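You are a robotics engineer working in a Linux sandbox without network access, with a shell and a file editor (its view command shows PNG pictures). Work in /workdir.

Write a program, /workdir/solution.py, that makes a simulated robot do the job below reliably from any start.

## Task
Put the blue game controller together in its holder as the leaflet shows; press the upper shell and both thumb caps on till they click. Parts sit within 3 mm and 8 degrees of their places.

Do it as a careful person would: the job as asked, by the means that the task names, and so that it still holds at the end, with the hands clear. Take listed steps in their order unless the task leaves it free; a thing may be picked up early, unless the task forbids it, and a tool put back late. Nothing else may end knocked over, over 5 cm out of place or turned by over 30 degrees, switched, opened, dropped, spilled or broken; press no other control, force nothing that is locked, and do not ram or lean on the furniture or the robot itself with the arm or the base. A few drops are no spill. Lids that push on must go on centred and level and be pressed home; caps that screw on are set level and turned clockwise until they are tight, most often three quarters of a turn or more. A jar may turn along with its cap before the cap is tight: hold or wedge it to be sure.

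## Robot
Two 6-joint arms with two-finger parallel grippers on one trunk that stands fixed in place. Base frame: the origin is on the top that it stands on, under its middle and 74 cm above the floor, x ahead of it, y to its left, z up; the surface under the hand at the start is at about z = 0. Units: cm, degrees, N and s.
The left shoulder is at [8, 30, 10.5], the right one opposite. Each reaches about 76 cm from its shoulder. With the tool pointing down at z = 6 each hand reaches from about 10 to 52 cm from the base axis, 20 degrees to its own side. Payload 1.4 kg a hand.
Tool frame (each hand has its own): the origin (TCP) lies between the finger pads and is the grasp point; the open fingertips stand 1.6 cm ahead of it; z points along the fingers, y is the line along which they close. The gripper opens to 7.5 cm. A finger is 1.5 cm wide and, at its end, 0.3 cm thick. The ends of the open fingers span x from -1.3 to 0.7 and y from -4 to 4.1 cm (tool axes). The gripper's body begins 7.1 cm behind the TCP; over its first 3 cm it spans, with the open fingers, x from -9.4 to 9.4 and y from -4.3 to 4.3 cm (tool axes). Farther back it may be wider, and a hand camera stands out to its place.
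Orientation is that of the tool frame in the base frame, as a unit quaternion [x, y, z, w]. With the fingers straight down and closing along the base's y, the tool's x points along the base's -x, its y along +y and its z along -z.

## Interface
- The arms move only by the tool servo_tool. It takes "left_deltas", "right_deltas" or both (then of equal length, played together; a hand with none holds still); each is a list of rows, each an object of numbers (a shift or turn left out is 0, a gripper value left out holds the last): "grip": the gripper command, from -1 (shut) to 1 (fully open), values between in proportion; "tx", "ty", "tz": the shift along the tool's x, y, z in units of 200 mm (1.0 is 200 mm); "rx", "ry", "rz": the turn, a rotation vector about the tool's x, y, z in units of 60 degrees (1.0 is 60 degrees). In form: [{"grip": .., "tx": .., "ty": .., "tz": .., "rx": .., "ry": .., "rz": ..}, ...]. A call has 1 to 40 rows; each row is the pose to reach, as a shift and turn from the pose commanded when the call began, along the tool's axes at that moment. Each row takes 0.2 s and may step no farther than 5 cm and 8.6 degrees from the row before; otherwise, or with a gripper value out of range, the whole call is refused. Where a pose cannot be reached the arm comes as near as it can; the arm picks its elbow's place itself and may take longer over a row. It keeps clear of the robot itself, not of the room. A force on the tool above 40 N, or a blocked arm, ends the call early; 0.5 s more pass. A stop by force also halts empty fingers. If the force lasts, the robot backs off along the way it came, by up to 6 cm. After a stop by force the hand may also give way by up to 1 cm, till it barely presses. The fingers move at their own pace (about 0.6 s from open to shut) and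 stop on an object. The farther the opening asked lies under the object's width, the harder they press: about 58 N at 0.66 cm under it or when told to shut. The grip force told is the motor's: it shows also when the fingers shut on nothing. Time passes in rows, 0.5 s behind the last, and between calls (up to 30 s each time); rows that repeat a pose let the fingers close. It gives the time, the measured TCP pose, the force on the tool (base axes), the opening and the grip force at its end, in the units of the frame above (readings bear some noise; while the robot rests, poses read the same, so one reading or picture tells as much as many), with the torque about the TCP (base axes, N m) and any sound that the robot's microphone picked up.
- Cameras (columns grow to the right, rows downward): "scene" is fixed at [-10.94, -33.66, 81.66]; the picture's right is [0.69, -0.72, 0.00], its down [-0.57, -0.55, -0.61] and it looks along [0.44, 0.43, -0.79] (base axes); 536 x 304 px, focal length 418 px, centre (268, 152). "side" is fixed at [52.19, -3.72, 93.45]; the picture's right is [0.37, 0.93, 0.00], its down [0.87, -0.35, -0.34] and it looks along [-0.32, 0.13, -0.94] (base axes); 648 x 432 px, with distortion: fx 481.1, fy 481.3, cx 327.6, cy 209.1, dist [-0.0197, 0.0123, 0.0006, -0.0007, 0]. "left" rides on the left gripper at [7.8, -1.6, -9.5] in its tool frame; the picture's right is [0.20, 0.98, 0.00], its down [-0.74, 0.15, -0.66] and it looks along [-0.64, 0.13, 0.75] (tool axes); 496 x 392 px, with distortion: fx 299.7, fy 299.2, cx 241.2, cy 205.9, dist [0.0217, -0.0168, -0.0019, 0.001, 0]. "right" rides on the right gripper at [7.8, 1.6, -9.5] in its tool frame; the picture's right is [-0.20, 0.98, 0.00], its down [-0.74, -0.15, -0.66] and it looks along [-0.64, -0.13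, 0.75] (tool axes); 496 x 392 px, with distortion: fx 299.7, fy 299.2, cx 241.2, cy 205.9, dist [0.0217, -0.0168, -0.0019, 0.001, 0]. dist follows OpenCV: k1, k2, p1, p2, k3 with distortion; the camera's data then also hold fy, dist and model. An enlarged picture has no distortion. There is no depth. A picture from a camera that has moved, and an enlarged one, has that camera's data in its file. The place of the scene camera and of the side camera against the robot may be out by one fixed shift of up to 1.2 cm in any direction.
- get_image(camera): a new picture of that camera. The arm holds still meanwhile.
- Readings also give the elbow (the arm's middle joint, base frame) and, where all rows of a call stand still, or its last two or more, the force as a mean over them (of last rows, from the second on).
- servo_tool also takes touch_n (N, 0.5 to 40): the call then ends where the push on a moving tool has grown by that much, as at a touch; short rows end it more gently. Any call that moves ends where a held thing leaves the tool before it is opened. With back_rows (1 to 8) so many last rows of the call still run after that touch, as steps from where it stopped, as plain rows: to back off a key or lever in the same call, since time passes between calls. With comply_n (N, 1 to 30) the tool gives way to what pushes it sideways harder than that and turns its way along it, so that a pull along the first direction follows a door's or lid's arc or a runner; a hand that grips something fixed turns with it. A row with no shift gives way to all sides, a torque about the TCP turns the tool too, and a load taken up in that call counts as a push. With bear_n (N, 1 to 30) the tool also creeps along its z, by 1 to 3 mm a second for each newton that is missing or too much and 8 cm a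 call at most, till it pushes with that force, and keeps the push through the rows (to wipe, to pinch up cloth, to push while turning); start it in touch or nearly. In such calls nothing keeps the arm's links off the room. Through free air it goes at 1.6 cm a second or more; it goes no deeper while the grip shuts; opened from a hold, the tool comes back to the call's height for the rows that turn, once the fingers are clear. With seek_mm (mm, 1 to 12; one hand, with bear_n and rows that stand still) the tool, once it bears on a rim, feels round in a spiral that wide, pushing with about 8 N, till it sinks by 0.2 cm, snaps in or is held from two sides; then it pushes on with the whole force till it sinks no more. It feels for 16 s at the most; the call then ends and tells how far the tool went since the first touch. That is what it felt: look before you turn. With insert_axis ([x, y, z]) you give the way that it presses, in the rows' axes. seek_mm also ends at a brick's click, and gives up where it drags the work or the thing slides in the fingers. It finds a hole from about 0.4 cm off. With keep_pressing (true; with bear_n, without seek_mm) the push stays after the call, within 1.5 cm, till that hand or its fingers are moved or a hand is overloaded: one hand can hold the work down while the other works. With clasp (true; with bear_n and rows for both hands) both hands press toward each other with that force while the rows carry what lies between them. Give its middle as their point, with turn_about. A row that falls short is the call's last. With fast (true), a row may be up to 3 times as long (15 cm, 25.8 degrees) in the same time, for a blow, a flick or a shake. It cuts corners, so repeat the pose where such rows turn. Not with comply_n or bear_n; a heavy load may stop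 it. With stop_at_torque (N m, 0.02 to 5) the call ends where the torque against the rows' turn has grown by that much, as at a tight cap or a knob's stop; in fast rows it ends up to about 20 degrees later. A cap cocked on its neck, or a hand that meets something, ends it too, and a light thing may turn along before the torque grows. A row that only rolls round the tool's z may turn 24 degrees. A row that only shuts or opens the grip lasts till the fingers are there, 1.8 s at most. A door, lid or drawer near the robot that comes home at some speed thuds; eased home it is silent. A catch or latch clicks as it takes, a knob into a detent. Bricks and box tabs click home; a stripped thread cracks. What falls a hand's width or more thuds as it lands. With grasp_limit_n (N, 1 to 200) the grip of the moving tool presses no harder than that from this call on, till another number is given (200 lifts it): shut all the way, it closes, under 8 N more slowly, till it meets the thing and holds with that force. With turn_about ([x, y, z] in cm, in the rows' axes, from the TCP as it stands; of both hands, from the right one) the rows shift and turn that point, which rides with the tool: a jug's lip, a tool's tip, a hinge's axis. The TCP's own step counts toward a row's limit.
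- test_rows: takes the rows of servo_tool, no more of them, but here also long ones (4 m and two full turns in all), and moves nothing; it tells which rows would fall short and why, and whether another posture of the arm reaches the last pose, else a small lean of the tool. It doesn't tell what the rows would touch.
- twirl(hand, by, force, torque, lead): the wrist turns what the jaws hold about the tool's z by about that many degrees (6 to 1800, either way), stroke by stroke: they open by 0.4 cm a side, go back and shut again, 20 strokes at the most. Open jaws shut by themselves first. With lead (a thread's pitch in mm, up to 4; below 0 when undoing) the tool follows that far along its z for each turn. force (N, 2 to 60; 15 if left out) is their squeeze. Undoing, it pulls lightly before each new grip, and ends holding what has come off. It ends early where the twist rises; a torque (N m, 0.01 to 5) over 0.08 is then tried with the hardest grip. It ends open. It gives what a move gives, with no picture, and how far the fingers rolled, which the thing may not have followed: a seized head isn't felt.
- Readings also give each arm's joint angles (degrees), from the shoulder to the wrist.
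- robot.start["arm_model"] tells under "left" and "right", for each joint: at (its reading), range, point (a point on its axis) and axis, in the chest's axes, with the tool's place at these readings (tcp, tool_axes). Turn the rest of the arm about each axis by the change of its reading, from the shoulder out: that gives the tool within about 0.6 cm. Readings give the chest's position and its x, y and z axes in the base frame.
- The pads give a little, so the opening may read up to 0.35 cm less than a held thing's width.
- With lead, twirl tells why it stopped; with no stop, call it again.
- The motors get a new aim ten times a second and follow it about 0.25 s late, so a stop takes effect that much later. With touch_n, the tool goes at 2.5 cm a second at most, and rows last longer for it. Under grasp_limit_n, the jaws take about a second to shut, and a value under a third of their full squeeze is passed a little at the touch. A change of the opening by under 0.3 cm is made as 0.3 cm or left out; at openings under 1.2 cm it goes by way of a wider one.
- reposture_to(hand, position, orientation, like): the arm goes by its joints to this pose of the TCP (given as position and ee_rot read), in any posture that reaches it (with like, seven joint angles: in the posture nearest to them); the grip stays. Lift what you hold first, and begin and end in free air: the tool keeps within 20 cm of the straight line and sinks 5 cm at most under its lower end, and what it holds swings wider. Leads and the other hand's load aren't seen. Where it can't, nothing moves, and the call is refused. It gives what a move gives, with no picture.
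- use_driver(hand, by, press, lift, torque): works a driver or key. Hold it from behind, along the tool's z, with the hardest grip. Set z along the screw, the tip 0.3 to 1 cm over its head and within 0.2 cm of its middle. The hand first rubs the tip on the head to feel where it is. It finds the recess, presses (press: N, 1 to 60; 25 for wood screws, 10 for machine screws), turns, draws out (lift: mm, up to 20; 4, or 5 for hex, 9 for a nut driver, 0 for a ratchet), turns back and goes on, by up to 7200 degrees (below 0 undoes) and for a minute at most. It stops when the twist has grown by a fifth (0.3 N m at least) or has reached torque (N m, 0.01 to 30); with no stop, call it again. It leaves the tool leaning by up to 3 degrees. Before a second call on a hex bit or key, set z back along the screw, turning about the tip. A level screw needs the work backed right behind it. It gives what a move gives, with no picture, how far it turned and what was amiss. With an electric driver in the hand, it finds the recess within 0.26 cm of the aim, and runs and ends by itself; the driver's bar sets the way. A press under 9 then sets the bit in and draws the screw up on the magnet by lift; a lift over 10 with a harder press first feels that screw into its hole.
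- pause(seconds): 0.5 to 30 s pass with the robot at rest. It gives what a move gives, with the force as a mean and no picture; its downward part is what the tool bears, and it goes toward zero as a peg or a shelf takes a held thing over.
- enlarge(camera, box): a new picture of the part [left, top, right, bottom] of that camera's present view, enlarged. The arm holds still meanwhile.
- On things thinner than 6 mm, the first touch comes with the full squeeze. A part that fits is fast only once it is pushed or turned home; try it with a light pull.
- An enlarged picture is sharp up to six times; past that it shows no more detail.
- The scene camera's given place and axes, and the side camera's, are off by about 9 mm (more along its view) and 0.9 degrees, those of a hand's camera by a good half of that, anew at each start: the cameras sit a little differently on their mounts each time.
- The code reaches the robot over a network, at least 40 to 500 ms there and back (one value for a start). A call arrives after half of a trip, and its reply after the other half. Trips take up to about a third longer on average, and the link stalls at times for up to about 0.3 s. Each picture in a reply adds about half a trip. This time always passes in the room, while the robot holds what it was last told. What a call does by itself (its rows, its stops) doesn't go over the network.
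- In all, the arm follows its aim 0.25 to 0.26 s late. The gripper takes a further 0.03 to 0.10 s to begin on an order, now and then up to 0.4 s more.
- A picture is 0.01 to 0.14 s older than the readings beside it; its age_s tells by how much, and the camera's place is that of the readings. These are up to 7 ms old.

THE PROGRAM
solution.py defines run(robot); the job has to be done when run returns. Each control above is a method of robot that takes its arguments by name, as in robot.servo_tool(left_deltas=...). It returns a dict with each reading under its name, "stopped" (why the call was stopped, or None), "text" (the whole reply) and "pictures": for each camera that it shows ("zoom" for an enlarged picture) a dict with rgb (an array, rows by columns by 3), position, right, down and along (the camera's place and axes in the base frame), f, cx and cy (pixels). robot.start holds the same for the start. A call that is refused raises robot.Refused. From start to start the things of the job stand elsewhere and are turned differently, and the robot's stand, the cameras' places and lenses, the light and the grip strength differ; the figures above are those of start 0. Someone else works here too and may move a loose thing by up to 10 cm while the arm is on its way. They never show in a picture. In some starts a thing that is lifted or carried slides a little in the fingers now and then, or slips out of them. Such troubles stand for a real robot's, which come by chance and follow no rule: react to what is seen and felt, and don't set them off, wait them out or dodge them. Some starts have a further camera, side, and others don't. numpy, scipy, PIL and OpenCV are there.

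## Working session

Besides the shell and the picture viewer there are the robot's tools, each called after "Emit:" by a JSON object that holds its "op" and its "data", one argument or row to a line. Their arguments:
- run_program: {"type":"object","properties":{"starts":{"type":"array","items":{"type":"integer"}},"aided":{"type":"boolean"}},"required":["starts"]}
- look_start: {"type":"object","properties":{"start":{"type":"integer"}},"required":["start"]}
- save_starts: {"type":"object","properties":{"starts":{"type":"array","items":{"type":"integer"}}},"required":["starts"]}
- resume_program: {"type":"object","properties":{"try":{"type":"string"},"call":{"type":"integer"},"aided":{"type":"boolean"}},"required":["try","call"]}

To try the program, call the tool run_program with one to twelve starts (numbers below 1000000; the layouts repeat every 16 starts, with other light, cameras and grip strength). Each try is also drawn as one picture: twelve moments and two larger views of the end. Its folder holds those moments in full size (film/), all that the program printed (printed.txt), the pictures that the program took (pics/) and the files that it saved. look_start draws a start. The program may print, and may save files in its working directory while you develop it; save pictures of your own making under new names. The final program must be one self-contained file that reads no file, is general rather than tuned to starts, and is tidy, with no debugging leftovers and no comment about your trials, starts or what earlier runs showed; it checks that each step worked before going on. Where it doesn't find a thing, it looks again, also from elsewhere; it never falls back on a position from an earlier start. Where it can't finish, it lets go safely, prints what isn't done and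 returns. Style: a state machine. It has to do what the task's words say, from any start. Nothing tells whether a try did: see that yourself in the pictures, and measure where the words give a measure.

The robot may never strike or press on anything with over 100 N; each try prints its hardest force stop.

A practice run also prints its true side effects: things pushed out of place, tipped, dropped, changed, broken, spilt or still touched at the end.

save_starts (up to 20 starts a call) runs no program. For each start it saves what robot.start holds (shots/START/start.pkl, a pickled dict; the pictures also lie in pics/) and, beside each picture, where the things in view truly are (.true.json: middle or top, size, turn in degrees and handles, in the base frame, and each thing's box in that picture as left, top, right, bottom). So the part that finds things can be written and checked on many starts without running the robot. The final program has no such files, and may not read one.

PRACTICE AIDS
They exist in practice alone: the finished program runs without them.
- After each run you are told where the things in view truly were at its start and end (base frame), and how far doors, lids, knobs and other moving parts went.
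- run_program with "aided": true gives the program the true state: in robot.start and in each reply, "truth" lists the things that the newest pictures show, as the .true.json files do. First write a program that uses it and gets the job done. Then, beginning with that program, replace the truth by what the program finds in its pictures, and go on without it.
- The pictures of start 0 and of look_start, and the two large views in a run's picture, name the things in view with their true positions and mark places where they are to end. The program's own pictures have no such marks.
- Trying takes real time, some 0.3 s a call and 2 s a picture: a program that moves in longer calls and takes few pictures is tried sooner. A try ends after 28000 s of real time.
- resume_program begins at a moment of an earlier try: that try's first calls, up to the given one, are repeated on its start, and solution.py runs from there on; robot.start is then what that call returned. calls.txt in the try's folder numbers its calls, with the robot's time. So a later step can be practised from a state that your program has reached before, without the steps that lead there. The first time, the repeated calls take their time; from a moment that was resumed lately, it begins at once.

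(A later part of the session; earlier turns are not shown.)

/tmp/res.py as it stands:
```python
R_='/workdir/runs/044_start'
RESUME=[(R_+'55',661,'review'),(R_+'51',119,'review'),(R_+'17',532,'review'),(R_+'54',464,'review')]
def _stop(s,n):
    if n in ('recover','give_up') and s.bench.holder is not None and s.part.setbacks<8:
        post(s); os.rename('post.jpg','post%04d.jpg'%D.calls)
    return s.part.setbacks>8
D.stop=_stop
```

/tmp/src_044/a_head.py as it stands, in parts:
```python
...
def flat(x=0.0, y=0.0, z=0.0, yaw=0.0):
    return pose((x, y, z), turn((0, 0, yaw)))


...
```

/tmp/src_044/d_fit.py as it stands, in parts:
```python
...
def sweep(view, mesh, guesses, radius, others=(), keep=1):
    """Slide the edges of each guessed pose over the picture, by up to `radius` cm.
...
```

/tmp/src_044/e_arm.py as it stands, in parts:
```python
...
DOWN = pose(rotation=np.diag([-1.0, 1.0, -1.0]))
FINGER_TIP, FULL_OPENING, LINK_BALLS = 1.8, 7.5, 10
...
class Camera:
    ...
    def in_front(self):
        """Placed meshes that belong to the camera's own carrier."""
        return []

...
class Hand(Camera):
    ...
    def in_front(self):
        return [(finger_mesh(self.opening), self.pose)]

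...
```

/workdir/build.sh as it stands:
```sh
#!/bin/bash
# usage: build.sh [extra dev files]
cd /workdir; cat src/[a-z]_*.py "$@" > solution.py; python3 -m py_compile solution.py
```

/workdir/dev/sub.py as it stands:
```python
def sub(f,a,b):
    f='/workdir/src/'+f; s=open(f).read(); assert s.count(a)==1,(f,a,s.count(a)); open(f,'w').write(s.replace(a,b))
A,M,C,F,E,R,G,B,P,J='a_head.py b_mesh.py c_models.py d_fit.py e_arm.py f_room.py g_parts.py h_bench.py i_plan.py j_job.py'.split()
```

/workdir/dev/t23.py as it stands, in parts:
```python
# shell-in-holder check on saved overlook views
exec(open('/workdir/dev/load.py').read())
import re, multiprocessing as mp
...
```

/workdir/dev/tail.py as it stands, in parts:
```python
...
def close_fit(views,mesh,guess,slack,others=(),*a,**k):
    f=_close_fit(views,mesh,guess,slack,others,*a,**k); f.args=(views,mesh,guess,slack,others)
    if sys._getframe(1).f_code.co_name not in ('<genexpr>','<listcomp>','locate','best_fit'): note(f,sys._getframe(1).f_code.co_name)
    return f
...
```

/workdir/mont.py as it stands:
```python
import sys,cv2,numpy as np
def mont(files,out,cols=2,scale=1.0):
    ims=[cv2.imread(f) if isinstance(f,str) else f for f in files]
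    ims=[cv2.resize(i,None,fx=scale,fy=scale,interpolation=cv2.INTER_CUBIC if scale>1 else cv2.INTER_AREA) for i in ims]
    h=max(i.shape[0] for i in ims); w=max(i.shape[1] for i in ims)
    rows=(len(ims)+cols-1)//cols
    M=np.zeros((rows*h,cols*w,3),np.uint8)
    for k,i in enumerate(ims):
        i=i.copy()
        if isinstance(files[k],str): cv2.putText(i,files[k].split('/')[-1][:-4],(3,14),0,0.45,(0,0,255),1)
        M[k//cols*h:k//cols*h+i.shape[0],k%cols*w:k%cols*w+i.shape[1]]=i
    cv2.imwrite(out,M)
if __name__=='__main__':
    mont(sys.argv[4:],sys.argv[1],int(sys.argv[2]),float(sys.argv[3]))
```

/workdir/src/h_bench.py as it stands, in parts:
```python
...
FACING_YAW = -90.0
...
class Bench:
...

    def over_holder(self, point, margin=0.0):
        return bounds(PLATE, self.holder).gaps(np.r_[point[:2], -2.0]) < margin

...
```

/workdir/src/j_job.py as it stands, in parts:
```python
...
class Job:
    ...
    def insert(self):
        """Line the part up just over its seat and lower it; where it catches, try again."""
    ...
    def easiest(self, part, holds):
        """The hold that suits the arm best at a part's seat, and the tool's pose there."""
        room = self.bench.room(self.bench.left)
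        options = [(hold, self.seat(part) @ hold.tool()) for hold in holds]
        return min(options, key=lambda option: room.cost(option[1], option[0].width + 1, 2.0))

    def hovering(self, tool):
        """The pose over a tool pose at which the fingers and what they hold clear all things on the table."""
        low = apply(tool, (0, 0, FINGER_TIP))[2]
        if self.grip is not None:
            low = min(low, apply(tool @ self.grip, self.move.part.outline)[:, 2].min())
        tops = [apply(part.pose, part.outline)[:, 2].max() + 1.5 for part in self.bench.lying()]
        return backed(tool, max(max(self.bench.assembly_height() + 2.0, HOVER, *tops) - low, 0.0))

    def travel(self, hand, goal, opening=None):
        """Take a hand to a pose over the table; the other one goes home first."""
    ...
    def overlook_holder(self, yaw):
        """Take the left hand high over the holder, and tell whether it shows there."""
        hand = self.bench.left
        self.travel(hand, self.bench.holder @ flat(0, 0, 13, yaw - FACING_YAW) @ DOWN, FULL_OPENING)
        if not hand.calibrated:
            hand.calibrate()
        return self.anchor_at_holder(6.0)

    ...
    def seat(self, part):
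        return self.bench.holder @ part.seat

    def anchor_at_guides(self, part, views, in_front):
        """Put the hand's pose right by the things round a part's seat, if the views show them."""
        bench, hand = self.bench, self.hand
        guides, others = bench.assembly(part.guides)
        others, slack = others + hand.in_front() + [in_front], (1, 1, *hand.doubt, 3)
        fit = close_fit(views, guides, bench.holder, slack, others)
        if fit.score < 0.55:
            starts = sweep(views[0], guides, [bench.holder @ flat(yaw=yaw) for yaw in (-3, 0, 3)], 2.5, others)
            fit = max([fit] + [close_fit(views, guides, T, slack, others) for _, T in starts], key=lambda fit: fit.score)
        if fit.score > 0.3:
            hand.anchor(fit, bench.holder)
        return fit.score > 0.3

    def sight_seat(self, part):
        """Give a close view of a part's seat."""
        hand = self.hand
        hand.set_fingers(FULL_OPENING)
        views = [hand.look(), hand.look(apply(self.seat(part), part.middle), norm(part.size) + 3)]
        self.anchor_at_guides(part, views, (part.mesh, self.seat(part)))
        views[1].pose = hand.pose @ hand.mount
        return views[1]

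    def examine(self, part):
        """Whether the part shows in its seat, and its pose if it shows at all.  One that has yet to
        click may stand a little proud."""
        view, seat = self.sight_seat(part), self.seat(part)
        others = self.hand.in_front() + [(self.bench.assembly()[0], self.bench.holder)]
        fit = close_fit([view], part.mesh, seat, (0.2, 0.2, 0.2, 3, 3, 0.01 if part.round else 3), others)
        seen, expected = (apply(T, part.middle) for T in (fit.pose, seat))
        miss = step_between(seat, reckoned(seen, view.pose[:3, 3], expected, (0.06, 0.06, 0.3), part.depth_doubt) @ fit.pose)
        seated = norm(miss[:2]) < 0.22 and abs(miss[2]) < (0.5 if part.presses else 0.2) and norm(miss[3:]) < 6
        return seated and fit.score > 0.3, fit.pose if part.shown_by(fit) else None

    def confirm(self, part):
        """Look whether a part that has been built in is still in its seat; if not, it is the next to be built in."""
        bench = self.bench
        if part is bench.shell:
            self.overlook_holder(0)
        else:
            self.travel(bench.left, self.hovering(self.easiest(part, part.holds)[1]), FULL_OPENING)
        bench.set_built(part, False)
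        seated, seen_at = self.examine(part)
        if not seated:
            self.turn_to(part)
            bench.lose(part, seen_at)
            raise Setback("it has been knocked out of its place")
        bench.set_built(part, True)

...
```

```bash
cd /workdir
./lgc 045_start55 661 672 170; ./lg 045_start55 'XXX' 170 | tail -8; cd runs/045_start55; python3 ../../mont.py /tmp/a.png 2 0.9 $(ls f/*.jpg | head -3) $(ls f/*.jpg | tail -3)
```

```text
[661 583s] == review left thumb cap (t 0)
[664 588s] #1 sight_holder assembly score 0.60 n 592 at [36.18 15.35 0.54] yaw -86.9 tilt 2.7 moved [-0.35 -0.22 0.54 2.64 0.76 0.39] 
[667 592s] #2 anchor_at_guides assembly score 0.15 n 263 at [36.4 11.71 -0. ] yaw -91.5 tilt 0.3 moved [-0.06 -0.18 -0. -0.31 0.1 -1.18] 
[667 592s] #3 anchor_at_guides assembly score 0.28 n 272 at [36.6 9.14 -0.04] yaw -93.4 tilt 0.3 moved [-0.16 -0.75 -0.04 -0.14 0.29 -0.04] 
[667 594s] #4 examine lower shell score 0.74 n 561 at [36.48 11.9 0.61] yaw -90.4 tilt 0.3 moved [ 0.02 0.01 0.01 0.19 -0.2 -0.11] 
[667 594s] reckoned off [0.01 0.01 0.01] shift [-0. -0. 0.]
[667 594s] == next_part left thumb cap (t 0)
[667 594s] == plan left thumb cap (t 0)
[667 595s] move left left thumb cap cost 2.1 (0, np.float64(2.01), [0.0, 0.0]) open 3.6 tool yaw -8 tilt 43 from [35.8 27.37 0.58] tilt 70 spot (array([35., 35.]), -177, 
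[667 595s] == approach left thumb cap (t 0)
[670 601s] #5 locate left thumb cap score 0.74 n 80 at [37.88 24.46 0.77] yaw -82.0 tilt 84.2 moved [ 0.7 -0.39 -0.23 -2.01 5.52 -12.65] left
[671 605s] move left left thumb cap cost 6.9 (0, np.float64(2.01), [0.0, 0.0]) open 2.9 tool yaw 7 tilt 43 from [37.88 24.46 0.89] tilt 84 spot (array([32.42, 29.86]), 15
[671 605s] == approach left thumb cap (t 0)
[879 921s] == finish right thumb cap (t 0)
[882 926s] #80 sight_holder assembly score 0.58 n 559 at [36.28 11.71 0.28] yaw -90.1 tilt 0.9 moved [-0.23 0.06 0.28 0.58 0.73 0.17] 
[885 930s] #81 anchor_at_guides assembly score 0.13 n 302 at [36.46 11.89 -0.02] yaw -91.5 tilt 0.3 moved [ 0.01 -0. -0.02 -0.12 -0.27 -1.21] 
[885 930s] #82 anchor_at_guides assembly score 0.18 n 270 at [36.67 10.04 -0.01] yaw -93.5 tilt 0.3 moved [-0.14 -0.03 -0.01 -0.29 0.2 -0.21] 
[885 932s] #83 examine lower shell score 0.73 n 511 at [36.45 11.86 0.59] yaw -90.3 tilt 0.0 moved [-0. -0.03 -0.01 0.02 -0.01 -0.01] 
[885 932s] reckoned off [-0. -0.03 -0.01] shift [ 0. 0. -0.]
[887 935s] PRINT the controller is assembled
[887 935s] END
```

View /tmp/a.png

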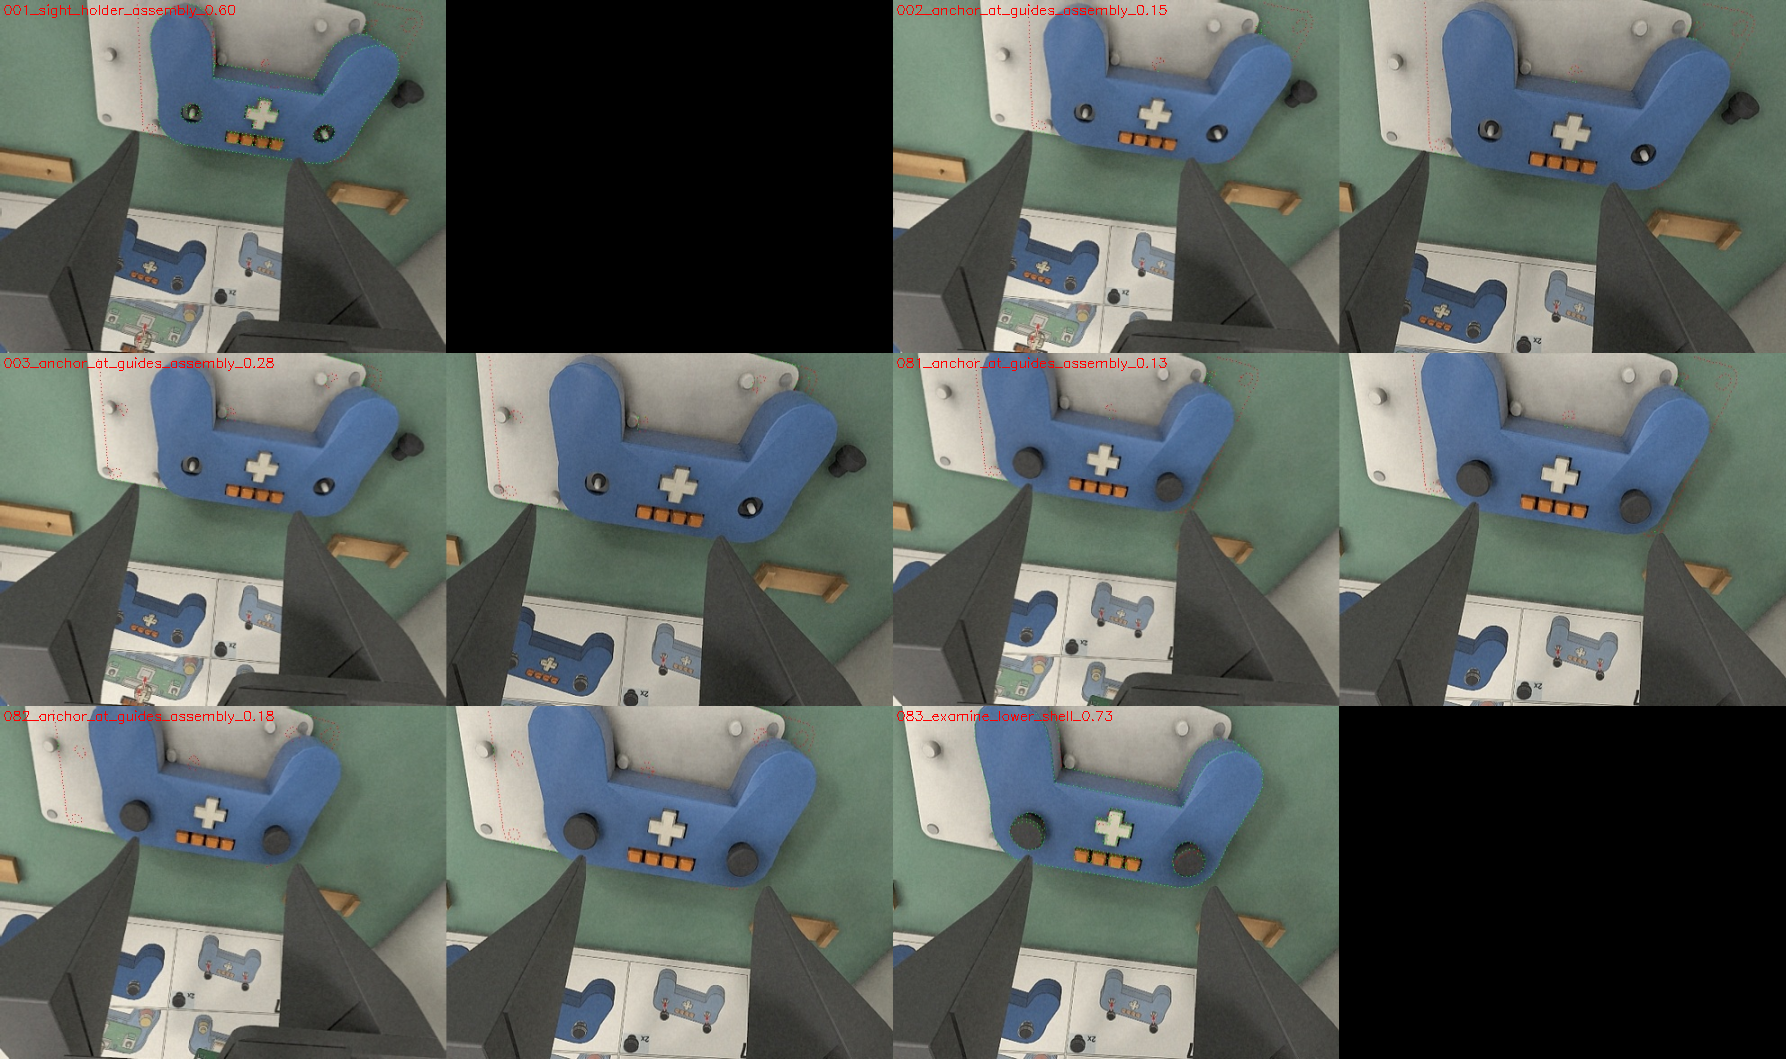

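```bash
cd /workdir && cat > /tmp/ed.py <<'E'
import sys; sys.path.insert(0,'/workdir/dev')
from sub import *
sub(J,'''        others, slack = others + hand.in_front() + [in_front], (1, 1, *hand.doubt, 3)
        fit = close_fit(views, guides, bench.holder, slack, others)
        if fit.score < 0.55:
            starts = sweep(views[0], guides, [bench.holder @ flat(yaw=yaw) for yaw in (-3, 0, 3)], 2.5, others)
            fit = max([fit] + [close_fit(views, guides, T, slack, others) for _, T in starts], key=lambda fit: fit.score)
        if fit.score > 0.3:
''','''        others += hand.in_front() + [in_front]
        fit = close_fit(views, guides, bench.holder, (1, 1, *hand.doubt, 3), others)
        for enough, radius in ((0.55, 2.0), (0.36, 6.0)):
            guesses = [bench.holder @ flat(yaw=yaw) for yaw in range(-6, 7, 3) if fit.score < enough]
            for _, start in sweep(views[0], guides, guesses, radius, others) if guesses else ():
                other = close_fit(views, guides, start, (1, 1, *np.maximum(hand.doubt, radius * np.array([0.1, 0.5, 0.5])), 3), others)
                fit = other if other.score > fit.score + 0.04 else fit
        if fit.score > 0.3:
''')
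sub(J,'''        """Give a close view of a part's seat."""
''','''        """Give a close view of a part's seat, or None if the things round it don't show."""
''')
sub(J,'''        self.anchor_at_guides(part, views, (part.mesh, self.seat(part)))
        views[1].pose''','''        if not self.anchor_at_guides(part, views, (part.mesh, self.seat(part))):
            return None
        views[1].pose''')
sub(J,'''        view, seat = self.sight_seat(part), self.seat(part)
''','''        view, seat = self.sight_seat(part), self.seat(part)
        if view is None:
            return False, None
''')
sub(J,'''        if part is bench.shell:
            self.overlook_holder(0)
        else:
            self.travel(bench.left, self.hovering(self.easiest(part, part.holds)[1]), FULL_OPENING)
''','''        above = bench.overlook(0) if part is bench.shell else self.hovering(self.easiest(part, part.holds)[1])
        self.travel(bench.left, above, FULL_OPENING)
''')
sub(J,'self.bench.holder @ flat(0, 0, 13, yaw - FACING_YAW) @ DOWN, FULL_OPENING','self.bench.overlook(yaw), FULL_OPENING')
sub(B,'''    def over_holder(self''','''    def overlook(self, yaw):
        """A tool pose from which the hand camera shows the whole holder."""
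        return self.holder @ flat(0, 0, 13, yaw - FACING_YAW) @ DOWN

    def over_holder(self''')
E
python3 /tmp/ed.py; ./build.sh dev/tail.py /tmp/res.py; ./lg 046_start51 '#\|reckoned\|== \(plan\|approach\|come_down\|grasp\|next\|recover\)\|found' 170 | head -60
```

```text
[119 107s] == review red motor (t 0)
[125 112s] PRINT lower shell: it has been knocked out of its place
[131 116s] == search lower shell (t 0)
[171 241s] SAYS ['left hand out of reach, approached as far as the arm can: row 5 (row 5: joint 4 at its end (1 is at the shoulder); short by 2.0 cm and 6.0 degrees)']
[172 242s] SAYS ['left hand out of reach, approached as far as the arm can: row 1 (row 1: joint 4 at its end (1 is at the shoulder); short by 2.2 cm and 7.0 degrees)']
[180 259s] SAYS ['left hand out of reach, approached as far as the arm can: row 7 (row 7: joint 4 at its end (1 is at the shoulder); short by 1.4 cm and 7.0 degrees)']
[181 260s] SAYS ['left hand out of reach, approached as far as the arm can: row 1 (row 1: joint 4 at its end (1 is at the shoulder); short by 1.3 cm and 7.0 degrees)']
[213 329s] move left battery cost 0.1 (90, 4.8, [0.0, 0.0]) open 6.4 tool yaw 51 tilt 0 from [22.95 37.87 0. ] tilt 0 spot (array([27.5, 45. ]), -90, 0) 
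[219 336s] move left battery cost -2.4 (90, 4.8, [0.0, 0.0]) open 6.4 tool yaw 51 tilt 0 from [22.8 37.6 -0. ] tilt 0 spot (array([27.5, 45. ]), -90, 0) AT
[231 343s] == set_aside lower shell (t 386)
[241 350s] == search lower shell (t 396)
[273 435s] SAYS ['left hand out of reach, approached as far as the arm can: row 5 (row 5: joint 4 at its end (1 is at the shoulder); short by 1.1 cm and 3.0 degrees)']
[274 435s] SAYS ['left hand out of reach, approached as far as the arm can: row 1 (row 1: joint 4 at its end (1 is at the shoulder); short by 2.2 cm and 7.0 degrees)']
[282 453s] SAYS ['left hand out of reach, approached as far as the arm can: row 7 (row 7: joint 4 at its end (1 is at the shoulder); short by 0.8 cm and 4.0 degrees)']
[283 454s] SAYS ['left hand out of reach, approached as far as the arm can: row 1 (row 1: joint 4 at its end (1 is at the shoulder); short by 1.2 cm and 6.0 degrees)']
[315 523s] move left board cost 1.2 (90, 2.4, [0.0, -0.8]) open 4.0 tool yaw -82 tilt 0 from [38.08 38.84 0. ] tilt 0 spot (array([17.5, 42.5]), -90, 0) 
[321 534s] move left board cost -1.3 (90, 2.4, [0.0, -0.8]) open 4.0 tool yaw -82 tilt 0 from [38.18 38.85 -0. ] tilt 0 spot (array([17.5, 45. ]), -120, 0) AT
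[334 544s] == set_aside lower shell (t 575)
[343 555s] == search lower shell (t 584)
[376 654s] SAYS ['left hand out of reach, approached as far as the arm can: row 5 (row 5: joint 4 at its end (1 is at the shoulder); short by 2.0 cm and 7.0 degrees)']
[377 654s] SAYS ['left hand out of reach, approached as far as the arm can: row 1 (row 1: joint 4 at its end (1 is at the shoulder); short by 2.2 cm and 7.0 degrees)']
[385 671s] SAYS ['left hand out of reach, approached as far as the arm can: row 7 (row 7: joint 4 at its end (1 is at the shoulder); short by 0.8 cm and 4.0 degrees)']
[386 672s] SAYS ['left hand out of reach, approached as far as the arm can: row 1 (row 1: joint 4 at its end (1 is at the shoulder); short by 1.2 cm and 6.0 degrees)']
[418 749s] move right upper shell cost 0.6 (180, 5.59, [0.0, 1.8]) open 7.2 tool yaw -31 tilt 0 from [36.12 -4.72 0. ] tilt 0 spot (array([14.92, -7.54]), -60, 0) 
[422 755s] move right upper shell cost -2.0 (180, 5.59, [0.0, 1.8]) open 7.2 tool yaw -30 tilt 0 from [36.03 -4.74 -0. ] tilt 0 spot (array([14.92, -7.54]), -60, 0) AT
[436 767s] == set_aside lower shell (t 768)
[448 790s] == search lower shell (t 783)
[460 812s] == review lower shell (t 0)
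[460 812s] move left lower shell cost 1.0 (0, 5.59, [-2.1, 1.8]) open 7.2 tool yaw -84 tilt 0 from [21.77 3.7 0. ] tilt 0 spot None 
[463 819s] PRINT lower shell: the lower shell isn't where it was seen
[469 823s] == search lower shell (t 0)
[480 846s] move right lower shell cost 0.1 (180, 5.59, [2.1, 1.8]) open 7.2 tool yaw 97 tilt 0 from [20.75 2.26 0. ] tilt 0 spot (array([29.92, -2.54]), -60, 0) 
[486 856s] move right lower shell cost -2.4 (180, 5.59, [2.1, 1.8]) open 7.2 tool yaw 98 tilt 0 from [20.63 2.25 -0. ] tilt 0 spot (array([29.92, -2.54]), -60, 0) AT
[500 867s] == set_aside lower shell (t 854)
[514 883s] move left lower shell cost 3.1 (0, 5.59, [-2.1, 1.8]) open 7.2 tool yaw -120 tilt 0 from [35.09 -2.35 0. ] tilt 0 spot None 
[520 892s] move left lower shell cost 0.7 (0, 5.59, [-2.1, 1.8]) open 7.2 tool yaw -121 tilt 0 from [35.18 -2.39 -0. ] tilt 0 spot None AT
[532 901s] == carry lower shell (t 889)
[536 906s] miss [-0.35 -0.04 4.98 -0.18 -0.08 -0.43] F [-1.4 0.6 -1.9] grip [ 0.1 -0. 0.1 0.07 -0.15 -0.13]
[536 906s] == insert lower shell (t 0)
[540 911s] miss [-0.15 0.54 1.12 -0.4 0.28 -0.22] F [-0.1 0.2 0.4] grip [ 0.11 -0. 0.09 0.06 -0.17 -0.15]
[543 914s] miss [-0.08 0.09 1.04 -0.21 0.19 0.25] F [-5.5 2.2 -1.1] grip [ 0.11 -0.01 0.09 0.07 -0.17 -0.16]
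[546 918s] miss [ 0.03 0.05 1.06 -0.27 0.17 0.23] F [-2.5 0.9 -0.8] grip [ 0.11 -0. 0.09 0.09 -0.16 -0.14]
[550 923s] miss [ 0.18 -0.05 0.75 -0.05 -0.39 -0.03] F [ 0.6 -0.4 8.5] grip [ 0.11 -0. 0.09 0.08 -0.18 -0.16]
[554 929s] miss [-0.15 0.03 0.83 -0.05 -0.16 -0. ] F [ 3.1 -1.2 7.7] grip [ 0.11 -0. 0.1 0.05 -0.27 -0.15]
[558 935s] miss [ 0.04 -0.05 0.01 -0.11 0.17 -0.07] F [-1.8 -0.1 2.2] grip [ 0.11 -0.01 0.11 -0.04 -0.37 -0.16]
[558 935s] == release lower shell (t 0)
[562 939s] == inspect lower shell (t 913)
[565 941s] move left red motor cost 14.9 (0, np.float64(1.99), [0.0, 0.0]) open 3.6 tool yaw -36 tilt 43 from [25.97 6.76 0.99] tilt 89 spot (array([30.16, 2.78]), -30, 1
[568 946s] PRINT red motor: the red motor isn't where it was seen
[574 949s] == search red motor (t 0)
[601 1016s] SAYS ['left hand out of reach, approached as far as the arm can: row 7 (row 7: joint 4 at its end (1 is at the shoulder); short by 1.1 cm and 3.0 degrees)']
[602 1017s] SAYS ['left hand out of reach, approached as far as the arm can: row 1 (row 1: joint 4 at its end (1 is at the shoulder); short by 2.1 cm and 7.0 degrees)']
[617 1063s] SAYS ['left hand out of reach, approached as far as the arm can: row 7 (row 7: joint 4 at its end (1 is at the shoulder); short by 1.4 cm and 7.0 degrees)']
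[618 1063s] SAYS ['left hand out of reach, approached as far as the arm can: row 1 (row 1: joint 4 at its end (1 is at the shoulder); short by 1.1 cm and 6.0 degrees)']
[656 1172s] move left red motor cost 68.2 (0, np.float64(1.99), [0.0, 0.0]) open 3.6 tool yaw -63 tilt 0 from [39.86 27.22 1.08] tilt 90 spot (array([36.03, 38.02]), -63,
[663 1189s] move left red motor cost 32.9 (0, np.float64(2.33), [0.0, 0.0]) open 3.2 tool yaw 28 tilt 15 from [38.73 25.92 1.67] tilt 89 spot (array([36.15, 37.47]), -92,
[668 1202s] move left red motor cost 25.8 (0, np.float64(2.36), [0.0, 0.0]) open 4.0 tool yaw 27 tilt 15 from [38.88 26.13 1.74] tilt 92 spot (array([36.15, 37.44]), -93,
[679 1213s] STOP stopped in row 4 (left hand): the held thing left the tool; the commanded pose is now the measured one
[679 1213s] SAYS ['stopped in row 4 (left hand): the held thing left the tool; the commanded pose is now the measured one']
[679 1213s] PRINT red motor: stopped in row 4 (left hand): the held thing left the tool; the commanded pose is now the measured one
```

Emit:
{"op": "resume_program", "data": {
  "try": "044_start55",
  "call": 661
}}

```text
start 55: the program ran to its end; ended at 1284 s after 286 calls; force stops 0; side effects: none; picture: runs/047_start55/film.png
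truly, at the start (base frame, cm): red rumble motor middle [16.6, 0.3, 1.2], turned 105.0 degrees; yellow rumble motor middle [45.6, 20.8, 1.2], turned 177.0 degrees; battery pack middle [30.4, 39.7, 0.6], turned -94.0 degrees; controller board middle [18.3, 30.5, 1.1], turned -88.0 degrees; cross key middle [13.1, 24.4, 0.9], turned -93.0 degrees; orange key row middle [28.1, 10.0, 0.9], turned -105.0 degrees; upper controller shell middle [35.4, -6.4, 1.0], turned -86.0 degrees; thumb cap middle [37.1, -23.3, 0.9], turned -83.0 degrees; thumb cap middle [23.3, -9.0, 0.9], turned 172.0 degrees; small board rest middle [46.5, 31.0, 0.7], turned -90.0 degrees; keypad board middle [47.0, -35.0, 2.4], turned -90.0 degrees; key switch middle [33.2, -25.5, 0.8], turned -90.0 degrees; key switch middle [33.2, -35.5, 0.8], turned -90.0 degrees; key switch middle [27.4, -30.5, 0.8], turned -90.0 degrees; lower controller shell middle [36.8, 12.0, 1.7], turned -90.0 degrees; keypad case middle [36.2, -50.0, 1.0], turned -90.0 degrees
truly, at the end (base frame, cm): controller board middle [38.5, 12.0, 3.2], turned -91.0 degrees; cross key middle [37.7, 12.0, 3.2], turned 0.0 degrees; orange key row middle [40.0, 12.0, 3.2], turned -91.0 degrees; upper controller shell middle [36.8, 12.1, 2.8], turned -90.0 degrees; thumb cap middle [38.5, 7.0, 4.3], turned 54.0 degrees; thumb cap middle [38.5, 17.0, 4.3], turned -28.0 degrees; small board rest middle [46.5, 31.0, 0.7], turned -90.0 degrees; key switch middle [33.2, -25.5, 0.8], turned -90.0 degrees; keypad board middle [47.0, -35.0, 2.4], turned -90.0 degrees; key switch middle [33.2, -35.5, 0.8], turned -90.0 degrees; key switch middle [27.4, -30.5, 0.8], turned -90.0 degrees; lower controller shell middle [36.8, 12.1, 1.7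], turned -90.0 degrees; keypad case middle [36.2, -50.0, 1.0], turned -90.0 degrees; thumb cap rest middle [49.0, -5.0, 0.7], turned -90.0 degrees; leaflet middle [63.0, 8.9, 13.3], turned -90.0 degrees; leaflet middle [63.6, -50.0, 13.3], turned -90.0 degrees
lower shell: it has been knocked out of its place
the controller is assembled
```

```bash
cd /workdir && cat build.sh && wc -l src/*.py dev/tail.py
```

```text
#!/bin/bash
# usage: build.sh [extra dev files]
cd /workdir; cat src/[a-z]_*.py "$@" > solution.py; python3 -m py_compile solution.py
    80 src/a_head.py
   109 src/b_mesh.py
   119 src/c_models.py
   265 src/d_fit.py
   267 src/e_arm.py
   176 src/f_room.py
   147 src/g_parts.py
   329 src/h_bench.py
   179 src/i_plan.py
   557 src/j_job.py
   141 dev/tail.py
  2369 total
```

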